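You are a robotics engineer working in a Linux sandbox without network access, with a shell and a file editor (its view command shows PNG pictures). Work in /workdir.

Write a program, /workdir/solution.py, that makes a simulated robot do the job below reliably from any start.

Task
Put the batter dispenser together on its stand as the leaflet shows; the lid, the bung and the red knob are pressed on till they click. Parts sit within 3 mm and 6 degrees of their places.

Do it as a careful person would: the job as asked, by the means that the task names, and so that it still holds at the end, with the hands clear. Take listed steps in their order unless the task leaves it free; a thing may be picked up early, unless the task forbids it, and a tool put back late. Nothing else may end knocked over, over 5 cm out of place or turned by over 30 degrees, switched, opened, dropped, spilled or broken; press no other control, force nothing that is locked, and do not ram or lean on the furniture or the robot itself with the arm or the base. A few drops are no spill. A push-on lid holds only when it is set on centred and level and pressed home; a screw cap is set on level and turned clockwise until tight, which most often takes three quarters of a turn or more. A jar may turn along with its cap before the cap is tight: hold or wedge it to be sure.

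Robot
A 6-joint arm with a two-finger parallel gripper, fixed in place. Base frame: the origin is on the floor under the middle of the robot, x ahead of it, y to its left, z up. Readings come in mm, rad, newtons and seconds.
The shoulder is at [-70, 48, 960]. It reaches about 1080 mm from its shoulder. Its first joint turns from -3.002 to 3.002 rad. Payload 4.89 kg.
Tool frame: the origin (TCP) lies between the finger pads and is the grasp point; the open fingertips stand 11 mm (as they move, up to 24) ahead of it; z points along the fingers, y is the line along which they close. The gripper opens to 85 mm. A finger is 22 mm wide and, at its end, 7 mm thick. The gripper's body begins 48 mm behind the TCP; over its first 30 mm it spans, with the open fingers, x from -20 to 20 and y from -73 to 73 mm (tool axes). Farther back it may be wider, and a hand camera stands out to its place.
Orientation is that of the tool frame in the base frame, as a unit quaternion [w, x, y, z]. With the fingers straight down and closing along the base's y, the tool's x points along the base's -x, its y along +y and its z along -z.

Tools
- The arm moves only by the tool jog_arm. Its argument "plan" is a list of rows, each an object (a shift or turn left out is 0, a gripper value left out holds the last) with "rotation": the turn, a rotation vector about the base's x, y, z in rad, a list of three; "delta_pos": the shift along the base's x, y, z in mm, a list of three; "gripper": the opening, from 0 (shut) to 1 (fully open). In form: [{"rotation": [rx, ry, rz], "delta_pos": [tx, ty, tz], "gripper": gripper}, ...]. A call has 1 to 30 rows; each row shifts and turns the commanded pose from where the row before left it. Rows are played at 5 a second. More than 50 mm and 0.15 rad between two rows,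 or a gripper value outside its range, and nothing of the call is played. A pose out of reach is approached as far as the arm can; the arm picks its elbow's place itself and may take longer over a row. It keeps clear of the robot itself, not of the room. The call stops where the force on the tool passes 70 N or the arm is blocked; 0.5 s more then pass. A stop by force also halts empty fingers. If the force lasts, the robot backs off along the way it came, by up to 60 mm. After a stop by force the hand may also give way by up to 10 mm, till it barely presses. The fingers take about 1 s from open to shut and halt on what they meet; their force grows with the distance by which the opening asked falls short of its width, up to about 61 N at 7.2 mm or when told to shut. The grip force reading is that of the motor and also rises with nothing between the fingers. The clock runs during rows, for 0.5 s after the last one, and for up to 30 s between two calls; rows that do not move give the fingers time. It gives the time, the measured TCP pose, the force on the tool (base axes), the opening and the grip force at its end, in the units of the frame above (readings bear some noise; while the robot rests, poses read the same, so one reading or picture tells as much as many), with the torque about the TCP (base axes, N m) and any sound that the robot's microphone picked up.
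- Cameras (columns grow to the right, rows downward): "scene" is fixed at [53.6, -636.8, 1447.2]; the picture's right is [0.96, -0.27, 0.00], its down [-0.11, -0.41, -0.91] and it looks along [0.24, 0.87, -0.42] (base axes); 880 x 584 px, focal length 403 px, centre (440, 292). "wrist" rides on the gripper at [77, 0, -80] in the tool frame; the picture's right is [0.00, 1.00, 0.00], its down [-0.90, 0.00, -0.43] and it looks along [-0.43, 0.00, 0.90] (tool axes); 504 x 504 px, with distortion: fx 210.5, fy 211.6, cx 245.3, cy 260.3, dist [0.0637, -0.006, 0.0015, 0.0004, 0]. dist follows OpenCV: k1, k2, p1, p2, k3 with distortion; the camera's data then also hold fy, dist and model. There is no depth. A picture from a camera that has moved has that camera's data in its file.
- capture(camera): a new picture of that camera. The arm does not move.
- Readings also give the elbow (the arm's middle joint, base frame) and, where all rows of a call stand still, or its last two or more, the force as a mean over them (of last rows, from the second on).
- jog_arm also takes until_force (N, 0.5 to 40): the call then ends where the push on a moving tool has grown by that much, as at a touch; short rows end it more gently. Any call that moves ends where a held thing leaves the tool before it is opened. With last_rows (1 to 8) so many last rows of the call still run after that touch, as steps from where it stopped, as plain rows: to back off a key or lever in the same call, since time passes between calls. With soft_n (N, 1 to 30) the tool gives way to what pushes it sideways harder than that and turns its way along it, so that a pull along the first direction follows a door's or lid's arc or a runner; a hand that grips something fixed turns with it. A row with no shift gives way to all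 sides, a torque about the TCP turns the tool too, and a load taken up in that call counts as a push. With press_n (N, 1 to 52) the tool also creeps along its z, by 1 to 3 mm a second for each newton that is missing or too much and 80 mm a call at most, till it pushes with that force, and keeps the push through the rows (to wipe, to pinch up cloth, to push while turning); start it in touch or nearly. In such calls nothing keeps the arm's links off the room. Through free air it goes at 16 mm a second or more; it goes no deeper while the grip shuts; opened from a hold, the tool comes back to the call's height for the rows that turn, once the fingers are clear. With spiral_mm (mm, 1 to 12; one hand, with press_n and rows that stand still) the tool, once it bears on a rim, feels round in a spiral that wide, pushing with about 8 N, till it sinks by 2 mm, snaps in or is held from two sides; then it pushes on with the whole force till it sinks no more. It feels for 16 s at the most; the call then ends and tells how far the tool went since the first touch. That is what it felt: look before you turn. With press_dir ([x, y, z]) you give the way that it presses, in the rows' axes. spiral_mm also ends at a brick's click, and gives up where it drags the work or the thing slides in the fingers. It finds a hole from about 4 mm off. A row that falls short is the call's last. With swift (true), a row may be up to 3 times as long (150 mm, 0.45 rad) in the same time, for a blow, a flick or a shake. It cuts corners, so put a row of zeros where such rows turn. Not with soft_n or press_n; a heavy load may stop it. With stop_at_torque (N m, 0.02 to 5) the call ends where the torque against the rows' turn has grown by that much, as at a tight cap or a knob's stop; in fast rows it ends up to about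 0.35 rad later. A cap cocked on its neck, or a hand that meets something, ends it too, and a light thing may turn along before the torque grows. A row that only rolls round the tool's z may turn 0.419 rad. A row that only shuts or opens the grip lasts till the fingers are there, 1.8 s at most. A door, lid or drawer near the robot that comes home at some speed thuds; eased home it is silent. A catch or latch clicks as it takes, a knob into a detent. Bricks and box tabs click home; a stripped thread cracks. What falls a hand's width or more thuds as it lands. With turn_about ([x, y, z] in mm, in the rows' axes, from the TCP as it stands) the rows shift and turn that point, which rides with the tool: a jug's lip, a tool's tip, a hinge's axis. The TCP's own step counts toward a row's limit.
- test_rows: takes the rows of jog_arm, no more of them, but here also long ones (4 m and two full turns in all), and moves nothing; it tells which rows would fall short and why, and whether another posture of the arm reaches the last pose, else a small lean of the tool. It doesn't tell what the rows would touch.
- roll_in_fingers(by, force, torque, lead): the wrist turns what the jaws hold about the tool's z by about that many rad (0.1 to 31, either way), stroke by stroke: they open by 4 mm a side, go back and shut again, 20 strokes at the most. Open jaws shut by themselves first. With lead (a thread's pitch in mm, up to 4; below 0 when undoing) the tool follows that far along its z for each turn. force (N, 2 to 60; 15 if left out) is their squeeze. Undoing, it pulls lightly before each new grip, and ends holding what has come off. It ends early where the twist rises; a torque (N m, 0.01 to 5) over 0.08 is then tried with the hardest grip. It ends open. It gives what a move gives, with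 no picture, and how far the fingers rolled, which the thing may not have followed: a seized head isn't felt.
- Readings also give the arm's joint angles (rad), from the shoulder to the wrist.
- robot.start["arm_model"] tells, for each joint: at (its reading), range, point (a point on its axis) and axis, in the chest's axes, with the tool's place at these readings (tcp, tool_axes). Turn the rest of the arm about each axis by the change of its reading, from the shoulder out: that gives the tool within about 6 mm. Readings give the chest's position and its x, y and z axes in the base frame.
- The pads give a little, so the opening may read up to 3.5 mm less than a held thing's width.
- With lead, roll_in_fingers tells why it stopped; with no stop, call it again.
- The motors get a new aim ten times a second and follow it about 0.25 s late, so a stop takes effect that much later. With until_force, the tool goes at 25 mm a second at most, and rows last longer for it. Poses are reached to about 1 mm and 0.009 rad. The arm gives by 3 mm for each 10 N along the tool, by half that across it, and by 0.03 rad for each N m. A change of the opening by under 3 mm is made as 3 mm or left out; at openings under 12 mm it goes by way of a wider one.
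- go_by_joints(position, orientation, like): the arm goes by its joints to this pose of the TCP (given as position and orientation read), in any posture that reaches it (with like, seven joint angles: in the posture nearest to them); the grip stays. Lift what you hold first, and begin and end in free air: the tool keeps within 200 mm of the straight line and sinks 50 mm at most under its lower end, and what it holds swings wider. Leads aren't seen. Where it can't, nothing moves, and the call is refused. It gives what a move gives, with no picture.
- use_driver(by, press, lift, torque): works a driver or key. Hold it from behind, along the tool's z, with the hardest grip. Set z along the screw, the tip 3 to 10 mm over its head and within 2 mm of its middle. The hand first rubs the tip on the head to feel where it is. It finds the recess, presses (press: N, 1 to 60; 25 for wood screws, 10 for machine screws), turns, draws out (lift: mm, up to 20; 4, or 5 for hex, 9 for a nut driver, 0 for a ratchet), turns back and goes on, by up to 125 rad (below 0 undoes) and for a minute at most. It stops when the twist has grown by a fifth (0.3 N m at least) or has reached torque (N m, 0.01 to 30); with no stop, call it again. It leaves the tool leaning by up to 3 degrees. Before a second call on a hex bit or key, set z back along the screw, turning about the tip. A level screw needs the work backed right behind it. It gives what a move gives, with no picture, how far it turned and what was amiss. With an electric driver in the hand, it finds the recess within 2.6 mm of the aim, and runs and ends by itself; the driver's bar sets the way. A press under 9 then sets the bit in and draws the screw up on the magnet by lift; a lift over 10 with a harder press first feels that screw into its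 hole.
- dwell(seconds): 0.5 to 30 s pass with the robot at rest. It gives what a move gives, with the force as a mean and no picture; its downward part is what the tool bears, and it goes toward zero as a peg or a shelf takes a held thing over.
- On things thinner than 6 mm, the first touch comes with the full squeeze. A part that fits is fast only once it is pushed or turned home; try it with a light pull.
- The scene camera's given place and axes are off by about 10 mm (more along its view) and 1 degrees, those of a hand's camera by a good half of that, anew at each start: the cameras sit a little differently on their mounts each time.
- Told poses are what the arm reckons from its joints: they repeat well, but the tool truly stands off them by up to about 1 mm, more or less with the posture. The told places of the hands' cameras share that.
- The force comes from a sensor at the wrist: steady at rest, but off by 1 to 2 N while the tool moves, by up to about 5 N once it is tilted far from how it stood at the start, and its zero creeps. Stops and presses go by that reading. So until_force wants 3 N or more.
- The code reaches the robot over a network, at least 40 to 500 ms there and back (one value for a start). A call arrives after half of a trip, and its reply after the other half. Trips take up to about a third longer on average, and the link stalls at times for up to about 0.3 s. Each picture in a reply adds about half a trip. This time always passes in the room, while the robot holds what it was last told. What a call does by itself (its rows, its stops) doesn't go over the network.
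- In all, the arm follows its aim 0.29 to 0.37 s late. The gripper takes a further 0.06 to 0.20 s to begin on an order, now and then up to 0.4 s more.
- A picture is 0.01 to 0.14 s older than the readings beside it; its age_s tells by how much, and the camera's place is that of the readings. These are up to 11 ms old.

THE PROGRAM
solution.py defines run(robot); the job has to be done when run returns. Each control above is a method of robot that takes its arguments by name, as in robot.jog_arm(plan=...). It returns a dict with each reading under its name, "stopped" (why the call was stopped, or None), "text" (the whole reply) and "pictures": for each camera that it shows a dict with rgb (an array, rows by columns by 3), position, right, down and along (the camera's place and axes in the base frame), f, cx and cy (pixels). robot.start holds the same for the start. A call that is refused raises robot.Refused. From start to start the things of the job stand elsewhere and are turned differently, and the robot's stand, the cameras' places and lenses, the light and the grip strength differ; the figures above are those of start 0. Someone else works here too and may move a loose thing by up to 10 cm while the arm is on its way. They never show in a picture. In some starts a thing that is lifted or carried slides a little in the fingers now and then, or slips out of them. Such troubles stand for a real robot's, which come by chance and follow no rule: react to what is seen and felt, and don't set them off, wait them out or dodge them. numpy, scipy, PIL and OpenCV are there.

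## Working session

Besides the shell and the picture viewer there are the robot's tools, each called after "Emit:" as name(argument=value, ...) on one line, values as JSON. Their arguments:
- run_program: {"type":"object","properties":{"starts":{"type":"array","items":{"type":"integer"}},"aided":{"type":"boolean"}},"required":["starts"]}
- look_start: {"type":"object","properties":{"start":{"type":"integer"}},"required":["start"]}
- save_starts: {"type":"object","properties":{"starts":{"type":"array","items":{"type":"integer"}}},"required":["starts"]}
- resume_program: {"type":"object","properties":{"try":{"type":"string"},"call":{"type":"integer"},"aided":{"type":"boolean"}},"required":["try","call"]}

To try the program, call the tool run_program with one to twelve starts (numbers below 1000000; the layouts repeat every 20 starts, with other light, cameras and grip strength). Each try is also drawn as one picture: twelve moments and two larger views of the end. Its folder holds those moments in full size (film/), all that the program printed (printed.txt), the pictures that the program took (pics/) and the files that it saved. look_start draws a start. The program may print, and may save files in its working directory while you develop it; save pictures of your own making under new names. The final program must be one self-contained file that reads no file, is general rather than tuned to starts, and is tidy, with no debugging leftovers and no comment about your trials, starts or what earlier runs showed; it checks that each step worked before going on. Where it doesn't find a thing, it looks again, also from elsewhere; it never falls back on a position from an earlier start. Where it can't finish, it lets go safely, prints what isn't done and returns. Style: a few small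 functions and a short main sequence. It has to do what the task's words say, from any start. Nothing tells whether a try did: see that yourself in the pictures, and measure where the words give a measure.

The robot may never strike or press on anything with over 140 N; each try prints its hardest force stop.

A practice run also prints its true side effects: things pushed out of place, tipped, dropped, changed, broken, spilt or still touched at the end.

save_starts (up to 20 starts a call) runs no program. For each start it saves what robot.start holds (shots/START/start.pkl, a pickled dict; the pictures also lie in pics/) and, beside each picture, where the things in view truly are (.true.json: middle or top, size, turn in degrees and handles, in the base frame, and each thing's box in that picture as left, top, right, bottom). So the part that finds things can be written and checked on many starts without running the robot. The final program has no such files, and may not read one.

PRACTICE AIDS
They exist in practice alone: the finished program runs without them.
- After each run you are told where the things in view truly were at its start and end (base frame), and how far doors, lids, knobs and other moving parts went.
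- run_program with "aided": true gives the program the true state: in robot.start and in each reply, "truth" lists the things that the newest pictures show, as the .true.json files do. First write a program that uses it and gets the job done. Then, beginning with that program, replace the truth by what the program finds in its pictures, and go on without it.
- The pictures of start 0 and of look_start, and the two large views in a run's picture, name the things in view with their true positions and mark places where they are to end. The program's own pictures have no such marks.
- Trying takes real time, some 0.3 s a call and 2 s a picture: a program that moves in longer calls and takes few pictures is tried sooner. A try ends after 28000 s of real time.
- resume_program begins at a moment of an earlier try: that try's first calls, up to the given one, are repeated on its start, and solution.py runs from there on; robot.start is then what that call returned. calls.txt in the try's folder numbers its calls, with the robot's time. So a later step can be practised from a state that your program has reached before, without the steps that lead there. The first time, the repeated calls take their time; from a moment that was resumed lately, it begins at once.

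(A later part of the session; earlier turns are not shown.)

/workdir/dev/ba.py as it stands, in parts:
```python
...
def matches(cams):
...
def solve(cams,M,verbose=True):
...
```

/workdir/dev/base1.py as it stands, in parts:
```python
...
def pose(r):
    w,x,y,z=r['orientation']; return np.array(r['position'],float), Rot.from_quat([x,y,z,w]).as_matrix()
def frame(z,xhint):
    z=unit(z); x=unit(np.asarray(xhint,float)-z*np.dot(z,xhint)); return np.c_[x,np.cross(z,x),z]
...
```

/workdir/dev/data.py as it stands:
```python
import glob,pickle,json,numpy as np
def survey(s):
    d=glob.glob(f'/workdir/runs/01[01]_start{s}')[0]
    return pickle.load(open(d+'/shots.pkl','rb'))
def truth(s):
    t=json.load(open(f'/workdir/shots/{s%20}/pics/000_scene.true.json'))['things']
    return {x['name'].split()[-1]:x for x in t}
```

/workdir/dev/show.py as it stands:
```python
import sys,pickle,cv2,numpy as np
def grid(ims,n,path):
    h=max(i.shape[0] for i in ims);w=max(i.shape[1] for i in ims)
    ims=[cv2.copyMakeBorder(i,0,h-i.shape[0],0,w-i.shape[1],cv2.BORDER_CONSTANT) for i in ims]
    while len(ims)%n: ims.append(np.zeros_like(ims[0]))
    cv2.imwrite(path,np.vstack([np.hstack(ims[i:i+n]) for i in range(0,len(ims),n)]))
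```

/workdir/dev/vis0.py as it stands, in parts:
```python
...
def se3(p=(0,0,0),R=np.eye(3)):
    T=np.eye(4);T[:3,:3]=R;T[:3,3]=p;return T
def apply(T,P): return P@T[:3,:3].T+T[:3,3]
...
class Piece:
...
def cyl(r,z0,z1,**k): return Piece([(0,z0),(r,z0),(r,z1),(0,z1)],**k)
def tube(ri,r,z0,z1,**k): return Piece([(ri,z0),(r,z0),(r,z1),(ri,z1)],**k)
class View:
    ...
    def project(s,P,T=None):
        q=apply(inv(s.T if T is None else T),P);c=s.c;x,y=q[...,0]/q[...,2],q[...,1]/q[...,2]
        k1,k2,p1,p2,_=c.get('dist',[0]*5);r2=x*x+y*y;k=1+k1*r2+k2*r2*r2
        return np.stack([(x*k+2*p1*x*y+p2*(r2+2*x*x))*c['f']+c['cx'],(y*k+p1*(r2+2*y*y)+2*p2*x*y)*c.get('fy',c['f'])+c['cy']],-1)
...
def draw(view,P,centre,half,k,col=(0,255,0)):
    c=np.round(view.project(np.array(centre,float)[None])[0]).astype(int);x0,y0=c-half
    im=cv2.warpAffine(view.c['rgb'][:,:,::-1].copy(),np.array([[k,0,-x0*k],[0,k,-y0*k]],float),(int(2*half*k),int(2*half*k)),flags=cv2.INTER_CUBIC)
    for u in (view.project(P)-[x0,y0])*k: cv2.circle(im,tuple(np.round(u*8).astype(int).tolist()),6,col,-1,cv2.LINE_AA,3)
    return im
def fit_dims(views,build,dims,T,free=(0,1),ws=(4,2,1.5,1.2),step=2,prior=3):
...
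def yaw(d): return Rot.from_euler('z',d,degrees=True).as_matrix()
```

View /workdir/tmp/y.png

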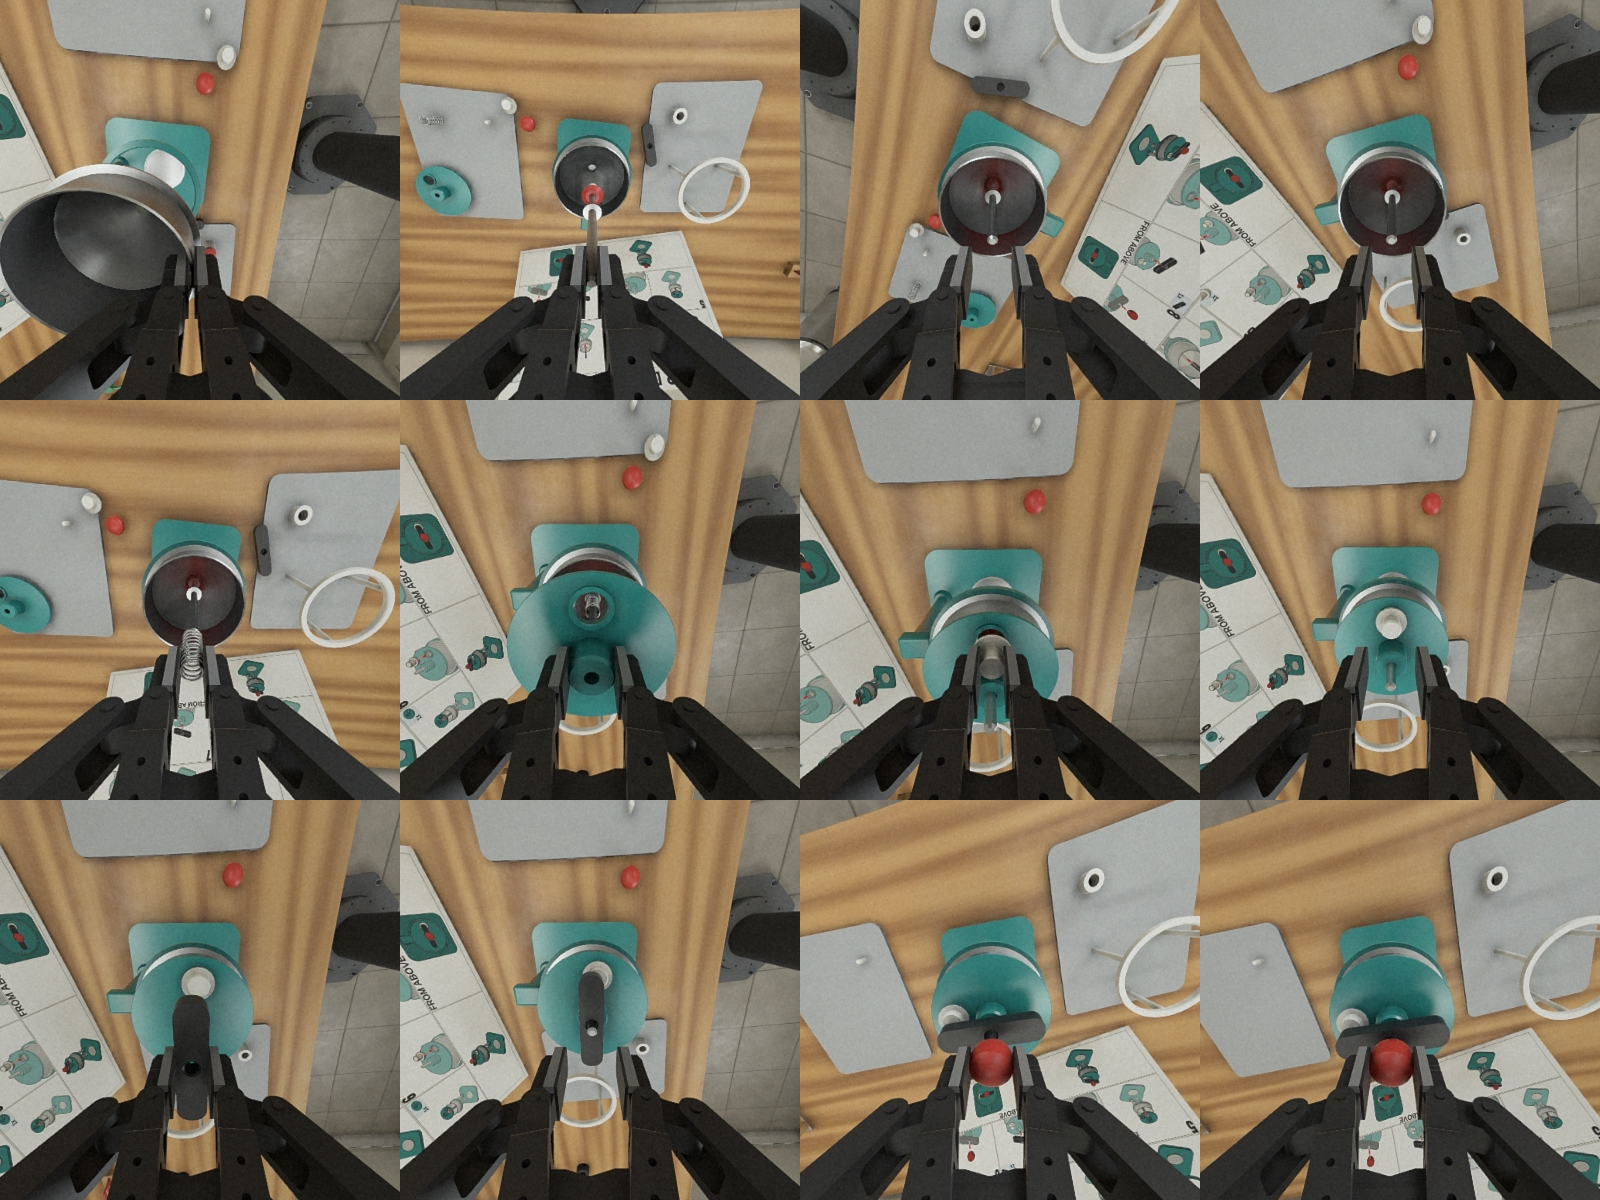

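```bash
cd /workdir && cat > tmp/a.py <<'E'
import sys;sys.path.insert(0,'dev')
from vis0 import *
from data import *
import json
m=np.array([1.842,1.102,-10.078,0.00243,0.0086,0.00455])
sh=sum([pickle.load(open(f'runs/{r}/shots.pkl','rb')) for r in ['006_start14','007_start14','008_start14']],[])
def VV(*n): return [View(s[2]['pictures']['wrist'],m) for s in sh if s[0] in n]
def rack(lut,hx,hy,c,rx,ry,ri,ro,z0,z1,sx,sy,si,so,sz,lr):
    return [Piece([(0,0),(c,0),(c,8),(0,8)],half=(hx-c,hy-c),lut=lut),tube(ri,ro,z0,z1,at=(rx,ry),lut=lut),tube(si,so,8,sz,at=(sx,sy),lut=lut)]+[cyl(3,8,z0,at=(rx+lr*np.cos(a),ry+lr*np.sin(a)),lut=lut) for a in np.radians(LEG)]
LEG=[90,210,330]
c=np.array([343,484,735])-yaw(-45)@[50,-75,0]
V=VV('rod3','rod4','rod5','spring2','spring3','spring4','rod6')
T,P=fit_dims(V,rack,dict(hx=100,hy=130,c=12,rx=-5,ry=50,ri=53.5,ro=61,z0=100,z1=108,sx=50,sy=-75,si=6,so=12,sz=36,lr=57),se3(c,yaw(-45)),free=(0,1,5),step=4,ws=(5,3,2,1.5))
ims=[draw(v,p,T[:3,3]+[0,0,50],100,2.4) for v,p in zip(V,P)][:4]
V=VV('spring','bungknob')
def board(lut,hx,hy,c,px,py,pr,pz):
    return [Piece([(0,0),(c,0),(c,8),(0,8)],half=(hx-c,hy-c),lut=lut),cyl(pr,8,pz,at=(px,py),lut=lut)]
T,P=fit_dims(V,board,dict(hx=100,hy=130,c=12,px=-60,py=-80,pr=4,pz=30),se3([706,247,735],yaw(-48)),free=(0,1,5),step=2,ws=(8,5,3,2,1.5))
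ims+=[draw(v,p,apply(T,np.array([-60,-80,10.])),100,2.4) for v,p in zip(V,P)][3:7]
V=VV('stand','hopper0','hopper1')
def stand(lut,w,y0,y1,z0,z1):
    return [Piece([(0,0),(24.5,0),(24.5,15),(0,15)],half=(50.5,63.5),lut=lut),tube(53.5,61,150,160,at=(0,-12),lut=lut),cyl(8,15,150,at=(0,66),lut=lut),cyl(0.5,z0,z1,at=(0,(y0+y1)/2),half=(w,(y1-y0)/2),lut=lut)]
T,P=fit_dims(V,stand,dict(w=11,y0=46,y1=76,z0=148,z1=160),se3([528,435,735],yaw(-51)),free=(0,1,5),step=3,ws=(6,4,3,2,1.5))
ims+=[draw(v,p,apply(T,np.array([0,30,120.])),120,2) for v,p in zip(V,P)][:4]
grid(ims,4,'tmp/y.png')
E
python tmp/a.py
```

```text
pose [360.68 573.13 735.  ] [-44.9   0.    0. ] {'hx': 100.2, 'hy': 129.96, 'c': 14.71, 'rx': -4.68, 'ry': 50.08, 'ri': 53.24, 'ro': 61.22, 'z0': 99.09, 'z1': 107.71, 'sx': 50.33, 'sy': -75.19, 'si': 6.73, 'so': 13.02, 'sz': 34.05, 'lr': 56.35} med 0.243
pose [706.62 247.4  735.  ] [-48.1   0.    0. ] {'hx': 99.81, 'hy': 129.88, 'c': 13.99, 'px': -54.82, 'py': -80.08, 'pr': 3.59, 'pz': 27.84} med 0.266Traceback (most recent call last):
  File "/workdir/tmp/a.py", line 19, in <module>
    ims+=[draw(v,p,apply(T,np.array([-60,-80,10.])),100,2.4) for v,p in zip(V,P)][3:7]
          ~~~~^^^^^^^^^^^^^^^^^^^^^^^^^^^^^^^^^^^^^^^^^^^^^^
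  File "/workdir/dev/vis0.py", line 79, in draw
    for u in (view.project(P)-[x0,y0])*k: cv2.circle(im,tuple(np.round(u*8).astype(int).tolist()),6,col,-1,cv2.LINE_AA,3)
                                          ~~~~~~~~~~^^^^^^^^^^^^^^^^^^^^^^^^^^^^^^^^^^^^^^^^^^^^^^^^^^^^^^^^^^^^^^^^^^^^^
cv2.error: OpenCV(4.12.0) :-1: error: (-5:Bad argument) in function 'circle'
> Overload resolution failed:
>  - Can't parse 'center'. Sequence item with index 1 has a wrong type
>  - Can't parse 'center'. Sequence item with index 1 has a wrong type
```

View /workdir/tmp/y.png

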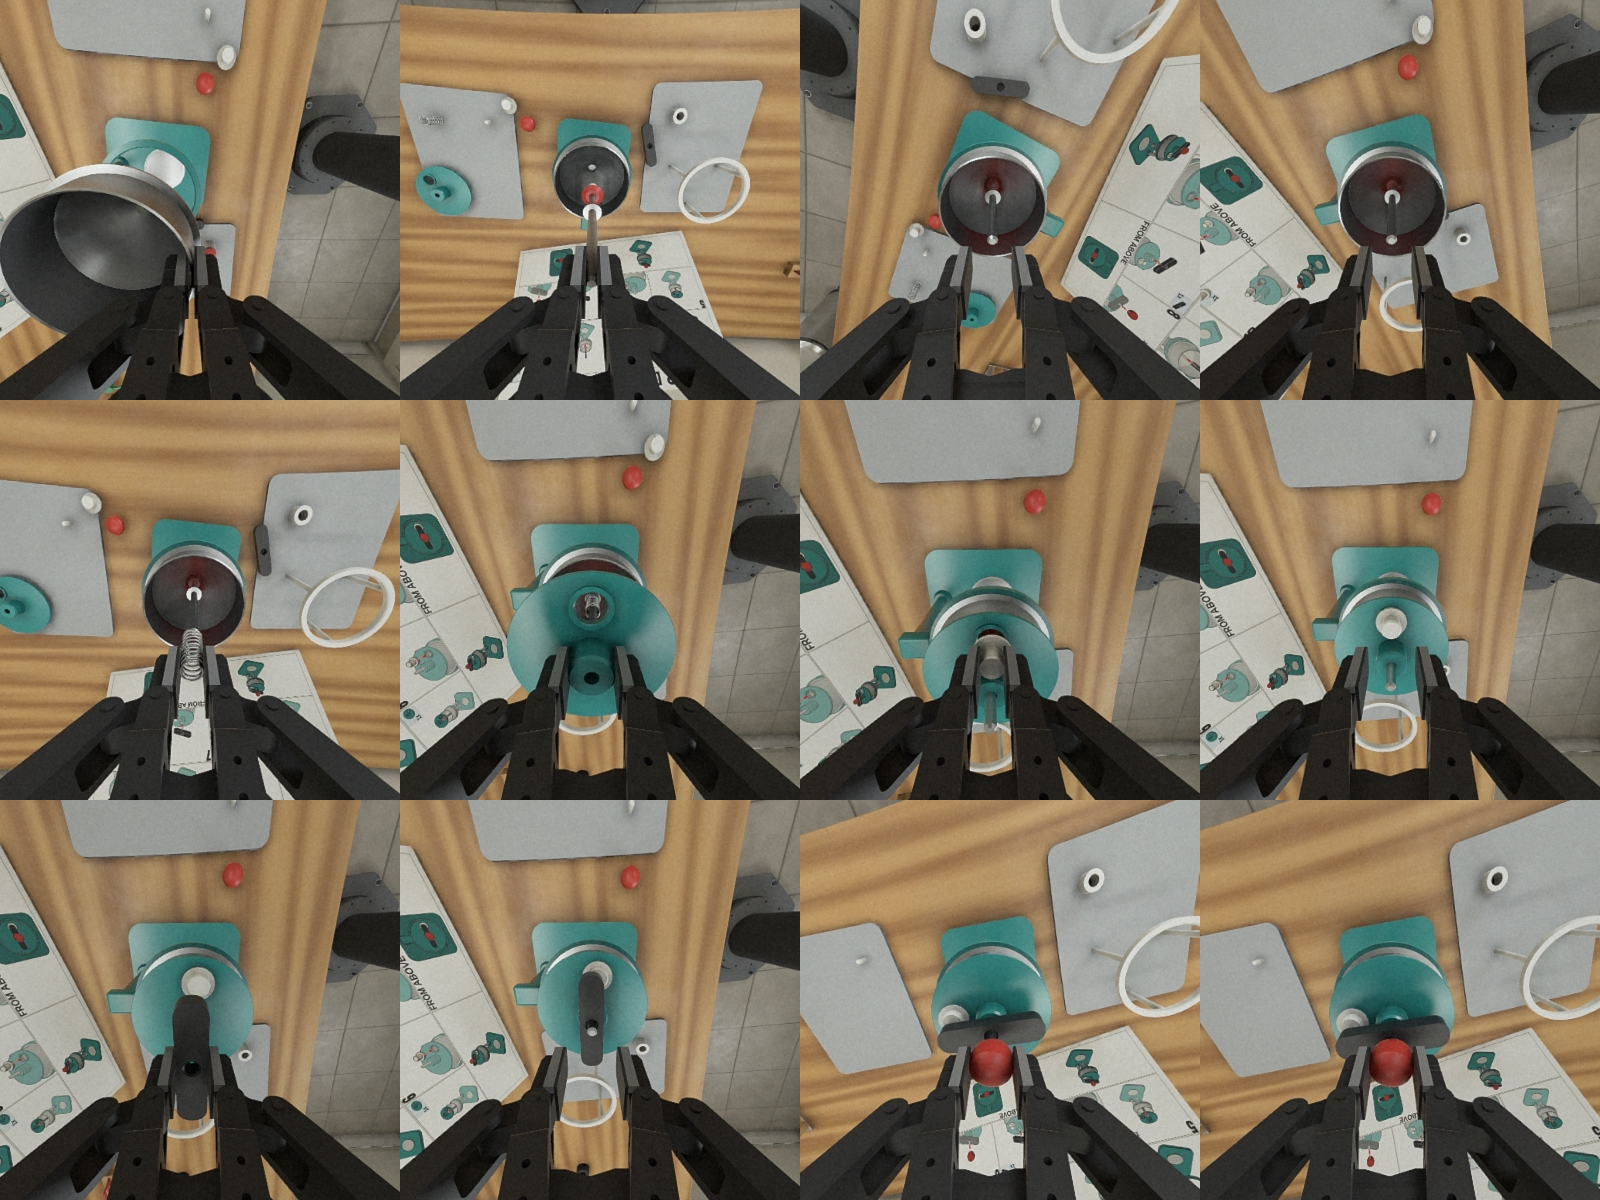

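```bash
cd /workdir && sed -i 's/for u in (view.project(P)-\[x0,y0\])\*k:/for u in np.clip((view.project(P)-[x0,y0])*k,-99,9999):/' dev/vis0.py && cat >> tmp/a.py <<'E'
# leaflet
mounts=pickle.load(open('dev/mounts.pkl','rb'))
sh=pickle.load(open('runs/004_start12/shots.pkl','rb'))
cams=[s[2]['pictures']['wrist'] for s in sh];m=solve(cams,matches(cams))
grid([c['rgb'][:,:,::-1] for c in cams[:2]]+[survey(32)[3][2]['pictures']['wrist']['rgb'][:,:,::-1]],3,'tmp/z.png');print(m)
E
python tmp/a.py
```

```text
pose [360.68 573.13 735.  ] [-44.9   0.    0. ] {'hx': 100.2, 'hy': 129.96, 'c': 14.71, 'rx': -4.68, 'ry': 50.08, 'ri': 53.24, 'ro': 61.22, 'z0': 99.09, 'z1': 107.71, 'sx': 50.33, 'sy': -75.19, 'si': 6.73, 'so': 13.02, 'sz': 34.05, 'lr': 56.35} med 0.243
pose [706.62 247.4  735.  ] [-48.1   0.    0. ] {'hx': 99.81, 'hy': 129.88, 'c': 13.99, 'px': -54.82, 'py': -80.08, 'pr': 3.59, 'pz': 27.84} med 0.266
pose [528.53 434.83 735.  ] [-50.6   0.    0. ] {'w': 11.04, 'y0': 50.22, 'y1': 76.41, 'z0': 147.52, 'z1': 160.11} med 0.356
5173 2135 0.221 tool dp [-2.05 11.74  9.13] rot deg [-0.049  0.234  0.147]
[ 1.17385927e+01 -2.08435950e+00  9.12636056e+00 -8.46944772e-04
  4.07692583e-03  2.56227104e-03]
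```

View /workdir/tmp/y.png

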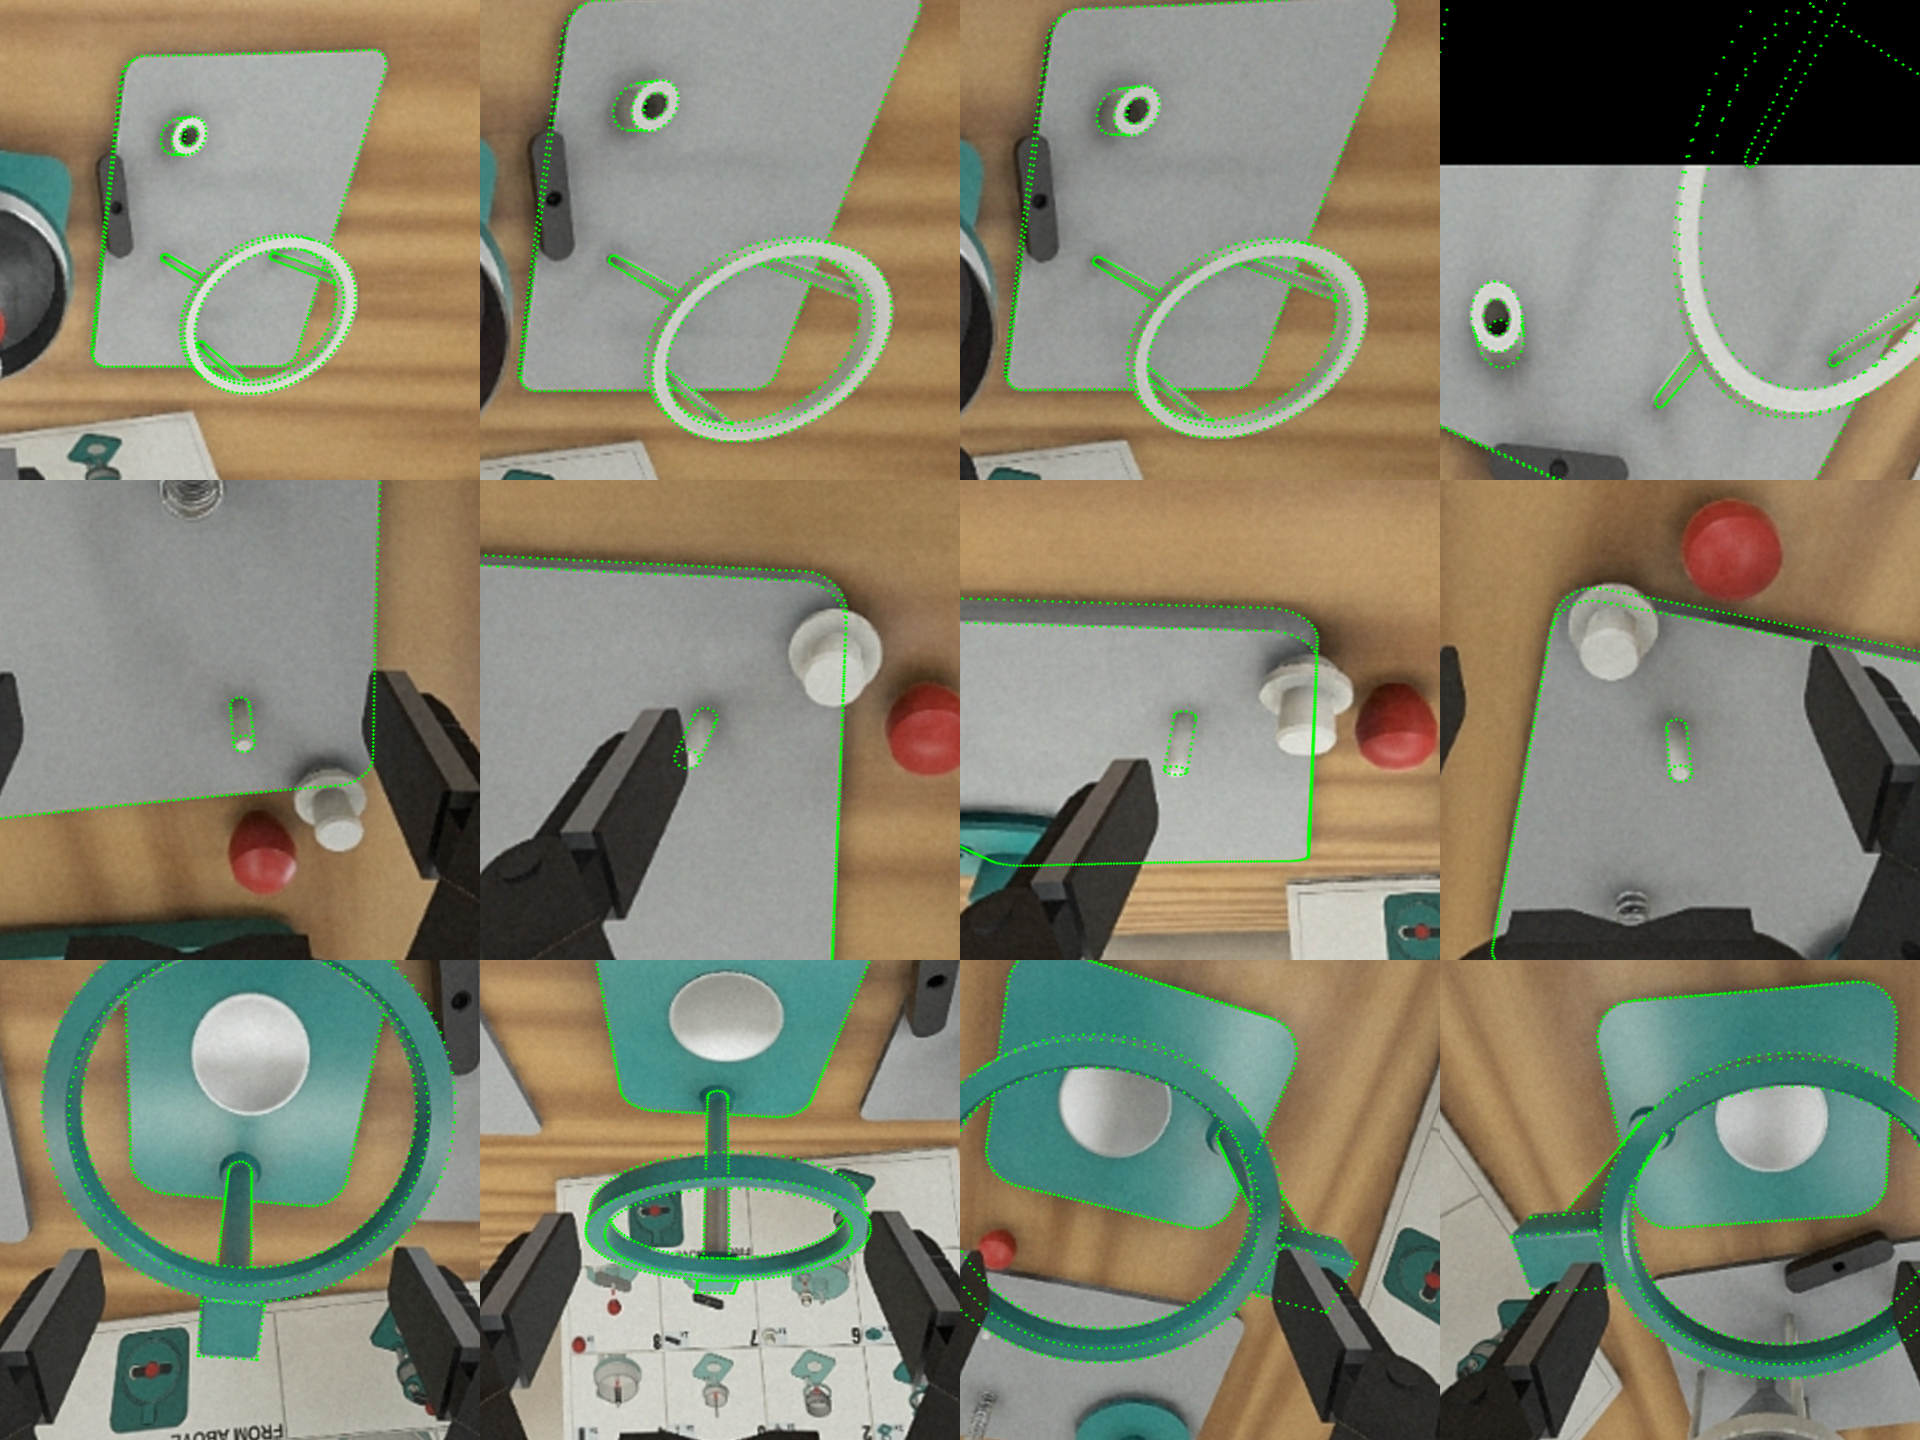

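View /workdir/tmp/z.png

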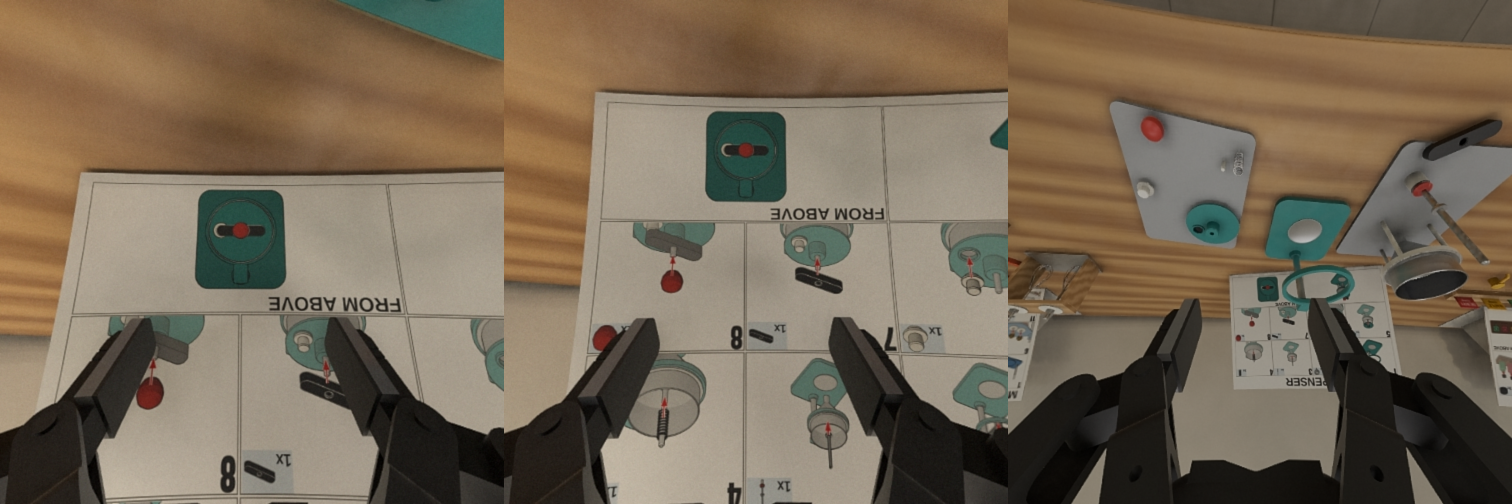

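```bash
cd /workdir && cat > tmp/a.py <<'E'
import sys;sys.path.insert(0,'dev')
from vis0 import *
from data import *
mounts=pickle.load(open('dev/mounts.pkl','rb'))
for s,px in [(32,[(222,273),(375,270),(225,389),(396,388)]),(22,[(158,257),(324,250),(163,384),(336,383)])]:
    V=[View(x[2]['pictures']['wrist'],mounts[s]) for x in survey(s)];v=V[3]
    def model(x): 
        T=se3([x[0],x[1],735],yaw(x[2])@Rot.from_euler('x',x[3],degrees=True).as_matrix())
        return T,apply(T,np.array([[x[4],0,0],[-x[4],0,0],[x[4],x[5],0],[-x[4],x[5],0]]))
    o=least_squares(lambda x:(v.project(model(x)[1])-px).ravel(),[600,800,-40,70,210,297]);print(o.x.round(1),o.fun.round(1))
    x=o.x;T=model(x)[0]
    def leaf(lut,w,h): return [cyl(0.5,-2,0,at=(0,h/2),half=(w,h/2),lut=lut)]
    fit_dims(V,leaf,dict(w=x[4],h=x[5]),T,free=range(6),step=6,ws=(5,3,2,1.5),prior=10)
E
python tmp/a.py
```

```text
[565.4 827.7 -36.5  62.5 213.2 296.8] [ 1.2  1.2  0.3 -1.2 -1.  -1.3 -0.3  1.3]
pose [565.   821.84 733.85] [-36.6  -2.2  59.5] {'w': 216.28, 'h': 295.35} med 0.256
[632.4 653.1 -34.7  53.  216.9 324.9] [ 0.8  1.1  1.  -1.2 -0.7  0.6 -1.  -0.4]
pose [630.78 647.74 741.97] [-35.4   0.2  60.8] {'w': 210.56, 'h': 306.0} med 0.187
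```

```bash
mkdir -p /workdir/dev/src && cd /workdir/dev/src && cat > 1_shapes.py <<'E'
"""Puts the batter dispenser together on its stand. Units: mm, degrees, newtons.

Every thing has a shape model. The models are fitted to the edges in the hand camera's pictures,
and the same models tell which grasps, views and ways are clear. Poses are 4 x 4 matrices, and a
"scene" is a dict from shape to pose.
"""
from functools import lru_cache
from itertools import product

import cv2
import numpy as np
from numpy.linalg import inv, norm
from scipy.spatial.transform import Rotation

X, Y, Z = np.eye(3)
BENCH = 735.0                   # height of the bench top
BASE = np.array([60.0, 0, 0])   # a point on the arm's first axis


class Trouble(Exception):
    """A step did not work."""


# ---------------------------------------------------------------- poses

def unit(v):
    return v / (norm(v, axis=-1, keepdims=True) + 1e-12)


def pose(origin=(0, 0, 0), axes=np.eye(3)):
    T = np.eye(4)
    T[:3, 3], T[:3, :3] = origin, axes
    return T


def turn(vector):
    return pose(axes=Rotation.from_rotvec(vector, degrees=True).as_matrix())


def turn_between(A, B):
    return Rotation.from_matrix(B[:3, :3] @ A[:3, :3].T).as_rotvec(degrees=True)


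def apply(T, points):
    return points @ T[:3, :3].T + T[:3, 3]


def heading(degrees):
    return turn(Z * degrees)[:3, 0]


def bearing(v):
    return np.degrees(np.arctan2(v[1], v[0]))


def angle(a, b):
    return np.degrees(np.arccos(np.clip(unit(a) @ unit(b), -1, 1)))


# ---------------------------------------------------------------- shapes

class Piece:
    """A profile of (radius, height) corners, swept round a point or round a rectangle."""

    def __init__(self, *profile, at=(0, 0), half=(0, 0)):
        self.profile, self.at, self.half = (np.array(v, float) for v in (profile, at, half))
        self.low, self.high = np.array([0, self.profile[:, 1].min() - 10]), self.profile.max(0) + 10
        inside = np.zeros(np.ceil((self.high - self.low)[::-1] * 4 + 1).astype(int), np.uint8)
        cv2.fillPoly(inside, [np.rint((self.profile - self.low) * 4).astype(np.int32)], 1)
        outer, inner = (cv2.distanceTransform(m, cv2.DIST_L2, 0) for m in (1 - inside, inside))
        self.table = (outer - inner + inside) / 4

    def distance(self, points):
        across = np.maximum(np.abs(points[..., :2] - self.at) - self.half, 0)
        r, z = np.hypot(across[..., 0], across[..., 1]), points[..., 2]
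        rc, zc = np.minimum(r, self.high[0]), np.clip(z, self.low[1], self.high[1])
        near = self.table[((zc - self.low[1]) * 4 + 0.5).astype(int), (rc * 4 + 0.5).astype(int)]
        return near + np.hypot(r - rc, z - zc)

    def ring(self, r, z, step):
        """Points round the piece at one place of the profile, and their outward directions."""
        rows = []
        for k, corner in enumerate(self.half * [(1, 1), (-1, 1), (-1, -1), (1, -1)]):
            out = heading(90 * k + 90)
            rows += [[*corner, 0, *heading(90 * (k + t))] for t in spaced(r * np.pi / 2, step)]
            if side := 2 * self.half[k % 2]:
                rows += [[*(np.r_[corner, 0] + np.cross(Z, out) * side * t), *out] for t in spaced(side, step)]
        core, out = np.hsplit(np.array(rows), 2)
        return core + out * r + [*self.at, z], out


def spaced(length, step):
    count = max(1, round(length / step))
    return (np.arange(count) + 0.5) / count


def disc(r, z0, z1, **place):
    return Piece((0, z0), (r, z0), (r, z1), (0, z1), **place)


def tube(inner, r, z0, z1, **place):
    return Piece((inner, z0), (r, z0), (r, z1), (inner, z1), **place)


def block(x0, x1, y0, y1, z0, z1):
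    return disc(1, z0, z1, at=((x0 + x1) / 2, (y0 + y1) / 2), half=(abs(x1 - x0) / 2 - 1, abs(y1 - y0) / 2 - 1))


class Shape:
    """Pieces joined to one rigid thing, with points on its skin, its creases and its round walls."""

    def __init__(self, name, pieces, step, colour=None, tilts=(0,), yaws=(0,)):
        self.name, self.pieces, self.step, self.colour = name, pieces, step, colour
        self.postures = [turn(Z * yaw) @ turn(Y * tilt) for tilt in tilts for yaw in (yaws if tilt % 180 or len(pieces) > 1 else (0,))]
        skin, creases, walls = [], [], [np.zeros((0, 5))]
        for piece in pieces:
            corners = piece.profile
            for before, a, b in zip(np.roll(corners, 1, 0), corners, np.roll(corners, -1, 0)):
                u, v = unit(a - before), unit(b - a)
                along = a + np.outer(spaced(norm(b - a), step), b - a)
                if a[0] or b[0]:
                    skin += [piece.ring(r, z, 2 * step)[0] for r, z in [a, *along[1::2]]]
                if a[0] and u[0] * v[1] > u[1] * v[0]:
                    points, out = piece.ring(*a, step)
                    creases.append(np.c_[points, np.cross(Z, out), out * u[1] - Z * u[0], out * v[1] - Z * v[0]])
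                if v[1] > 0.2 and not piece.half.any():
                    walls.append([[*piece.at, r, z, v[0] / v[1]] for r, z in along])
        self.skin, self.creases, self.walls = np.vstack(skin), np.vstack(creases), np.vstack(walls)
        self.middle, self.half = (self.skin.max(0) + self.skin.min(0)) / 2, np.ptp(self.skin, axis=0) / 2

    def distance(self, points):
        return np.min([piece.distance(points) for piece in self.pieces], 0)

    def edges(self, eye):
        """Points and directions of the edges that face an eye, all in the shape's own frame."""
        points, along, n1, n2 = np.hsplit(self.creases, 4)
        front1, front2 = (((eye - points) * n).sum(1) > 0 for n in (n1, n2))
        keep = (front1 != front2) | (front1 & ((n1 * n2).sum(1) < 0.65))
        points, along = [points[keep]], [along[keep]]
        x, y, r, z, slope = self.walls.T
        cosine = (r + slope * (eye[2] - z)) / (np.hypot(eye[0] - x, eye[1] - y) + 1e-9)
        for side in (1, -1):
            a = np.arctan2(eye[1] - y, eye[0] - x) + side * np.arccos(np.clip(cosine, -1, 1))
            points.append(np.c_[x + r * np.cos(a), y + r * np.sin(a), z][abs(cosine) < 0.98])
            along.append(np.c_[slope * np.cos(a), slope * np.sin(a), np.ones_like(a)][abs(cosine) < 0.98])
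        return np.vstack(points), unit(np.vstack(along))

    def centre(self, T):
        return apply(T, self.middle)

    def resting(self, posture, spot):
        """The pose in a given posture, with the middle over a spot and the lowest point at its height."""
        lowest = apply(posture, self.skin)[:, 2].min()
        return pose(spot - [*self.centre(posture)[:2], lowest], posture[:3, :3])


def distance(points, scene, limit):
    """How far each point is from the things of a scene; exact up to the limit."""
    nearest = np.full(points.shape[:-1], float(limit))
    for shape, T in scene.items():
        local = (points - T[:3, 3]) @ T[:3, :3]
        near = (np.abs(local - shape.middle) < shape.half + limit).all(-1)
        if near.any():
            nearest[near] = np.minimum(nearest[near], shape.distance(local[near]))
    return nearest


def without(scene, *shapes):
    return {shape: T for shape, T in scene.items() if shape not in shapes}


FINE, COARSE = range(0, 360, 8), range(0, 360, 20)
SLAB = disc(14, 0, 8, half=(86, 116))
STAND = Shape('stand', [disc(24.5, 0, 15, half=(50.5, 63.5)), tube(53.5, 61, 150, 160, at=(0, -12)),
                        disc(36, 14, 15.5, at=(0, -12)), disc(8, 15, 148, at=(0, 66)),
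                        block(-11.5, 11.5, 47, 77, 148, 160)], 5, 'teal', yaws=FINE)
RACK = Shape('rack', [SLAB, tube(53.3, 61.2, 99.5, 108, at=(-5, 50)), tube(6.7, 13, 8, 34, at=(50, -75)),
                      *[disc(3, 8, 100, at=(-5, 50) + 56.5 * heading(a)[:2]) for a in (90, 210, 330)]],
             6, 'grey', yaws=FINE)
BOARD = Shape('board', [SLAB, disc(3.6, 8, 28, at=(-55, -80))], 6, 'grey', yaws=FINE)
LEAFLET = Shape('leaflet', [block(-298, 0, -212, 212, -2, 0)], 10, 'grey', tilts=(120,), yaws=FINE)
HOPPER = Shape('hopper', [Piece((6, 0), (8, 0), (8, 23), (52, 84), (52, 94), (57, 94), (57, 97), (52, 97),
                                (52, 129.5), (50.4, 129.5), (50.4, 85), (6, 24))], 4, 'dark', (0, 62, 99, 180), COARSE)
ROD = Shape('rod', [Piece((0, 0), (4, 0), (4, 24), (13, 31), (13, 34), (4, 39), (4, 80), (9, 80), (9, 84),
                          (4, 84), (4, 179), (2.5, 182), (0, 182))], 2.5, 'red', (0, 93), FINE)
SPRING = Shape('spring', [disc(8, 0, 43)], 1.5, 'wire', (0, 90), COARSE)
LID = Shape('lid', [Piece((8, 7), (47, 7), (47, 0), (50, 0), (50, 7), (54.8, 7), (54.8, 10.5), (13.5, 10.5),
                          (13.5, 33), (4.3, 33), (4.3, 14)), tube(10, 13.4, 10, 13.4, at=(34, 0))],
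            2.5, 'teal', (0, 158), COARSE)
BUNG = Shape('bung', [Piece((0, 0), (8.4, 0), (9.7, 7), (13.5, 7), (13.5, 10), (8, 10), (8, 24), (0, 24))],
             1.5, 'white', (0, 54, 111, 180), COARSE)
BAR = Shape('bar', [disc(10, 0, 14, half=(32, 0)), tube(5.5, 5.6, 0, 14)], 2, 'dark', (0, 14), range(0, 360, 10))
KNOB = Shape('knob', [Piece((5.3, 0), (8.8, 0), (12.5, 6.3), (14.1, 12.6), (12.8, 20.7), (7, 26.8), (0, 26.8),
                            (0, 13), (4, 13), (4, 2))], 1.5, 'red', (0, 60, 78, 99, 137, 180), COARSE)


@lru_cache(maxsize=None)
def hand(gap):
    """The gripper at an opening, in the tool's frame."""
    y, tip = gap / 2, fingertip(gap)
    pieces = [disc(37.5, -242, -95), block(-20, 20, -64 - y / 4.5, 64 + y / 4.5, -92, -58),
              disc(20, -95, -48, half=(0, 10))]
    for s in (1, -1):
        pieces += [block(-11, 11, s * y, s * (y + 7), tip - 37.5, tip),
                   block(-7.5, 7.5, s * (y + 7), s * (y + 13), tip - 32, tip - 6),
                   block(-14, 14, s * (y + 7), s * (y + 21), tip - 42, tip - 32),
                   block(-20, 20, s * (y + 5), s * (y + 31), -58, tip - 42)]
    return Shape('hand', pieces, 2.5)


def fingertip(gap):
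    """How far the fingertips stand ahead of the TCP."""
    return np.sqrt(57.15 ** 2 - (gap / 2 - 5.2) ** 2) - 32.85
E
cat > 2_vision.py <<'E'


# ---------------------------------------------------------------- seeing

def blur(image, sigma):
    return cv2.GaussianBlur(image, (0, 0), sigma)


def ramp(value, zero, one):
    return np.clip((value - zero) / (one - zero), 0, 1).astype(np.float32)


def sample(image, pixels):
    return cv2.remap(image, pixels.astype(np.float32), None, cv2.INTER_LINEAR)


class View:
    """A picture of the hand camera, with the pose and the opening of the hand."""

    def __init__(self, picture, tool, gap, mount):
        axes = Rotation.from_matrix(np.c_[picture['right'], picture['down'], picture['along']]).as_matrix()
        self.lens, self.tool, self.hand = picture, tool, {hand(round(gap)): tool}
        self.told = pose(picture['position'], axes)
        self.camera, self.fields = self.told @ mount, {}
        rgb = picture['rgb']
        gain = 150 / np.percentile(rgb[:280].mean(2), 80)
        self.image = blur(rgb.astype(np.float32), 0.6) * np.float32(gain)
        r, g, b = np.log(blur(self.image, 0.8) + 8).transpose(2, 0, 1)
        around = np.log(cv2.medianBlur(rgb, 45) * gain + 8)
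        fine = np.abs(self.image - cv2.medianBlur(rgb, 7) * gain).mean(2).astype(np.float32)
        grey = ramp(abs(r - g), 0.35, 0.22) * ramp(abs(g - b), 0.36, 0.24)
        self.colours = {
            'red': ramp(r - 2 * g + b, 0.3, 0.7), 'teal': ramp(g - r, 0.15, 0.4), 'grey': grey,
            'wood': ramp(g - b, 0.25, 0.4), 'dark': grey * ramp(r, np.log(105), np.log(75)),
            'white': grey * ramp(b - around[..., 2], 0.05, 0.2) * ramp(g - around[..., 1], 0.02, 0.12),
            'wire': ramp(cv2.morphologyEx(blur(fine, 0.7), cv2.MORPH_CLOSE, np.ones((5, 5))), 3, 9)}

    def project(self, points):
        q = (points - self.camera[:3, 3]) @ self.camera[:3, :3]
        x, y = (np.clip(q[..., i] / np.maximum(q[..., 2], 1), -1.6, 1.6) for i in (0, 1))
        lens, r2 = self.lens, x * x + y * y
        k1, k2, p1, p2 = lens['dist'][:4]
        k = 1 + r2 * (k1 + k2 * r2) + 2 * p1 * y + 2 * p2 * x
        return np.stack([(x * k + p2 * r2) * lens['f'] + lens['cx'], (y * k + p1 * r2) * lens['fy'] + lens['cy']], -1)

    def framed(self, pixels):
        return ((pixels > 4) & (pixels < np.array(self.image.shape[1::-1]) - 5)).all(-1)

    def sees(self, points, scene):
        return self.framed(self.project(points)) & in_sight(points, self.camera[:3, 3], {**scene, **self.hand})

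    def outline(self, shape, T, scene):
        """The visible edge points of a shape, their pixels and their normals in the picture."""
        points, along = shape.edges(apply(inv(T), self.camera[:3, 3]))
        points, along = apply(T, points), along @ T[:3, :3].T
        seen = self.sees(points, {**scene, shape: T})
        pixels = self.project(points[seen])
        normals = unit(self.project(points[seen] + 0.1 * along[seen]) - pixels)[:, ::-1] * [1, -1]
        return points[seen], pixels, normals

    def canvas(self, shape):
        """The picture in which a shape's edges show; the spring shows as a patch of fine wire."""
        return blur(self.colours['wire'], 1)[..., None] * 100 if shape is SPRING else self.image

    def field(self, shape, sigma):
        """Edge directions as doubled-angle vectors, blurred so that a nearby guess still scores."""
        key = (shape is SPRING, sigma)
        if key not in self.fields:
            dy, dx = np.gradient(self.canvas(shape), axis=(0, 1))
            double = np.dstack([(dx * dx - dy * dy).mean(2), (2 * dx * dy).mean(2)])
            self.fields[key] = blur(double / (norm(double, axis=2, keepdims=True) + 25), sigma) * sigma
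        return self.fields[key]

    def edges_near(self, shape, pixels, normals, window):
        """For each pixel: how far along its normal the likeliest edge lies, and how clear it is."""
        steps = np.arange(-window - 1, window + 1.1, 0.25)
        line, canvas = pixels[:, None] + normals[:, None] * steps[:, None], self.canvas(shape)
        profile = sum(sample(canvas, line + k * normals[:, None, ::-1] * [1, -1]) for k in (-1, 0, 1)) / 3
        change = (profile[:, 4:] - profile[:, :-4]).reshape(len(pixels), len(steps) - 4, -1)
        slope = cv2.GaussianBlur(np.sqrt((change ** 2).mean(2)), (5, 1), 1)
        peak = (slope[:, 1:-1] >= slope[:, 2:]) & (slope[:, 1:-1] > slope[:, :-2])
        clear, steps = peak * ramp(slope[:, 1:-1], 2, 9), steps[3:-3]
        best = (clear * np.exp(-(steps / window) ** 2)).argmax(1)
        return steps[best], clear[np.arange(len(best)), best]


RAY = np.r_[1:17, np.geomspace(17, 330, 50)]


def in_sight(points, eye, scene):
    reach = norm(eye - points, axis=1, keepdims=True) - 10
    steps = np.minimum(RAY, reach)
    rays = points[:, None] + unit(eye - points)[:, None] * steps[..., None]
    return (distance(rays, scene, 10) > 0.03 * steps - 0.5).all(1)


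def nudged(T, pivot, x):
    """A pose shifted by x[:3] and turned by x[3:] in the frame of a pivot."""
    return pivot @ pose(x[:3]) @ turn(x[3:]) @ inv(pivot) @ T


def fit(shape, T, views, scene, slack, windows=(4, 2.5, 1.5, 1.2), axes=np.eye(3)):
    """Draws a pose onto the edges in the views. Gives the pose and the share of its edges that were met.

    slack tells how far the pose is expected to be off along and about the axes. With twelve values
    the last six are for the camera's mount, and the views' cameras are corrected too.
    """
    slack, scene = np.array(slack, float), without(scene, shape)
    x, start, pivot, met = np.zeros(len(slack)), T, pose(shape.centre(T), axes), np.zeros(0)
    cameras, probes = [view.camera for view in views], [nudged(np.eye(4), np.eye(4), e / 100) for e in np.eye(6)]
    for window in windows:
        rows = []
        for view in views:
            points, pixels, normals = view.outline(shape, T, scene)
            if len(points):
                moves = [pivot @ p @ inv(pivot) for p in probes] + [view.camera @ inv(p) @ inv(view.camera) for p in probes]
                slopes = [((view.project(apply(m, points)) - pixels) * normals).sum(1) * 100 for m in moves[:len(x)]]
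                rows.append(np.c_[np.transpose(slopes), np.transpose(view.edges_near(shape, pixels, normals, window))])
        if not rows:
            return T, 0.0
        slopes, off, clear = np.vstack(rows)[:, :-2], *np.vstack(rows)[:, -2:].T
        step = np.zeros_like(x)
        for _ in range(4):
            weighted = slopes.T * clear / (1 + ((off - slopes @ step) / (0.35 * window)) ** 2)
            step = np.linalg.solve(weighted @ slopes + np.diag(slack ** -2), weighted @ off - x / slack ** 2)
        x, met = x + step, clear * np.exp(-(off - slopes @ step) ** 2)
        T = nudged(start, pivot, x[:6])
        if len(x) > 6:
            for view, camera in zip(views, cameras):
                view.camera = nudged(camera, camera, x[6:])
    return T, met.sum() / (len(met) + 10)


def scan(shape, T, views, scene, offsets, step):
    """The best of a pose's shifted copies by how its edges line up, with a score."""
    score, count = np.zeros(len(offsets)), 20
    for view in views:
        points, _, normals = view.outline(shape, T, scene)
        if len(points):
            some = slice(None, None, 1 + len(points) // 90)
            sigma = max(1, round(0.6 * step * view.lens['f'] / norm(shape.centre(T) - view.camera[:3, 3])))
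            nx, ny = normals[some].T
            field = sample(view.field(shape, sigma), view.project(points[some] + offsets[:, None]))
            score += (field * np.c_[nx * nx - ny * ny, 2 * nx * ny]).sum(2).mean(1) * len(points)
            count += len(points)
    return score.max() / count, pose(offsets[score.argmax()]) @ T


def plan_view(colour, views, height):
    """A map of a colour on a level plane, as the views agree on it, and the map's places."""
    places = np.stack([*np.meshgrid(np.arange(0, 1000, 4.0), np.arange(0, 1000, 4.0)), np.full((250, 250), height)], -1)
    total, count = 0, 0.5
    for view in views:
        pixels = view.project(places)
        free = view.framed(pixels) & (pixels[..., 1] < 295 + np.maximum(abs(pixels[..., 0] - 250) - 110, 0) / 2)
        total, count = total + free * sample(view.colours[colour], pixels), count + free
    return (total / count).astype(np.float32), places
E
cd /workdir; cat dev/src/*.py > dev/main.py; python -c "
import sys,time;sys.path.insert(0,'dev');t=time.time()
from main import *
print(time.time()-t)
for s in (STAND,RACK,BOARD,LEAFLET,HOPPER,ROD,SPRING,LID,BUNG,BAR,KNOB,hand(60)): print(s.name,len(s.skin),len(s.creases),len(s.walls),len(s.postures),s.middle.round(1),s.half.round(1))
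t=time.time();hand(30);print(time.time()-t)
"
```

```text
0.5201270580291748
stand 984 692 30 45 [ 0.  0. 80.] [75. 88. 80.]
rack 646 608 50 45 [ 0.  0. 54.] [100. 130.  54.]
board 374 312 3 45 [ 0.  0. 14.] [100. 130.  14.]
leaflet 228 296 0 45 [-149.    0.   -1.] [149. 212.   1.]
hopper 1204 444 36 38 [ 0.  -0.  64.8] [56.9 56.9 64.8]
rod 288 144 77 46 [ 0.  0. 91.] [12.8 12.8 91. ]
spring 292 64 29 19 [ 0.   0.  21.5] [ 7.8  7.8 21.5]
lid 1420 704 14 36 [ 0.   0.  16.5] [54.7 54.7 16.5]
bung 376 180 16 38 [ 0. -0. 12.] [13.4 13.4 12. ]
bar 516 256 7 72 [0. 0. 7.] [41.8 10.   7. ]
knob 440 268 20 74 [ 0.  -0.  13.4] [14.  14.  13.4]
hand 4364 1140 59 1 [   0.     0.  -111.7] [ 37.4  70.7 130.3]
0.09589743614196777
```

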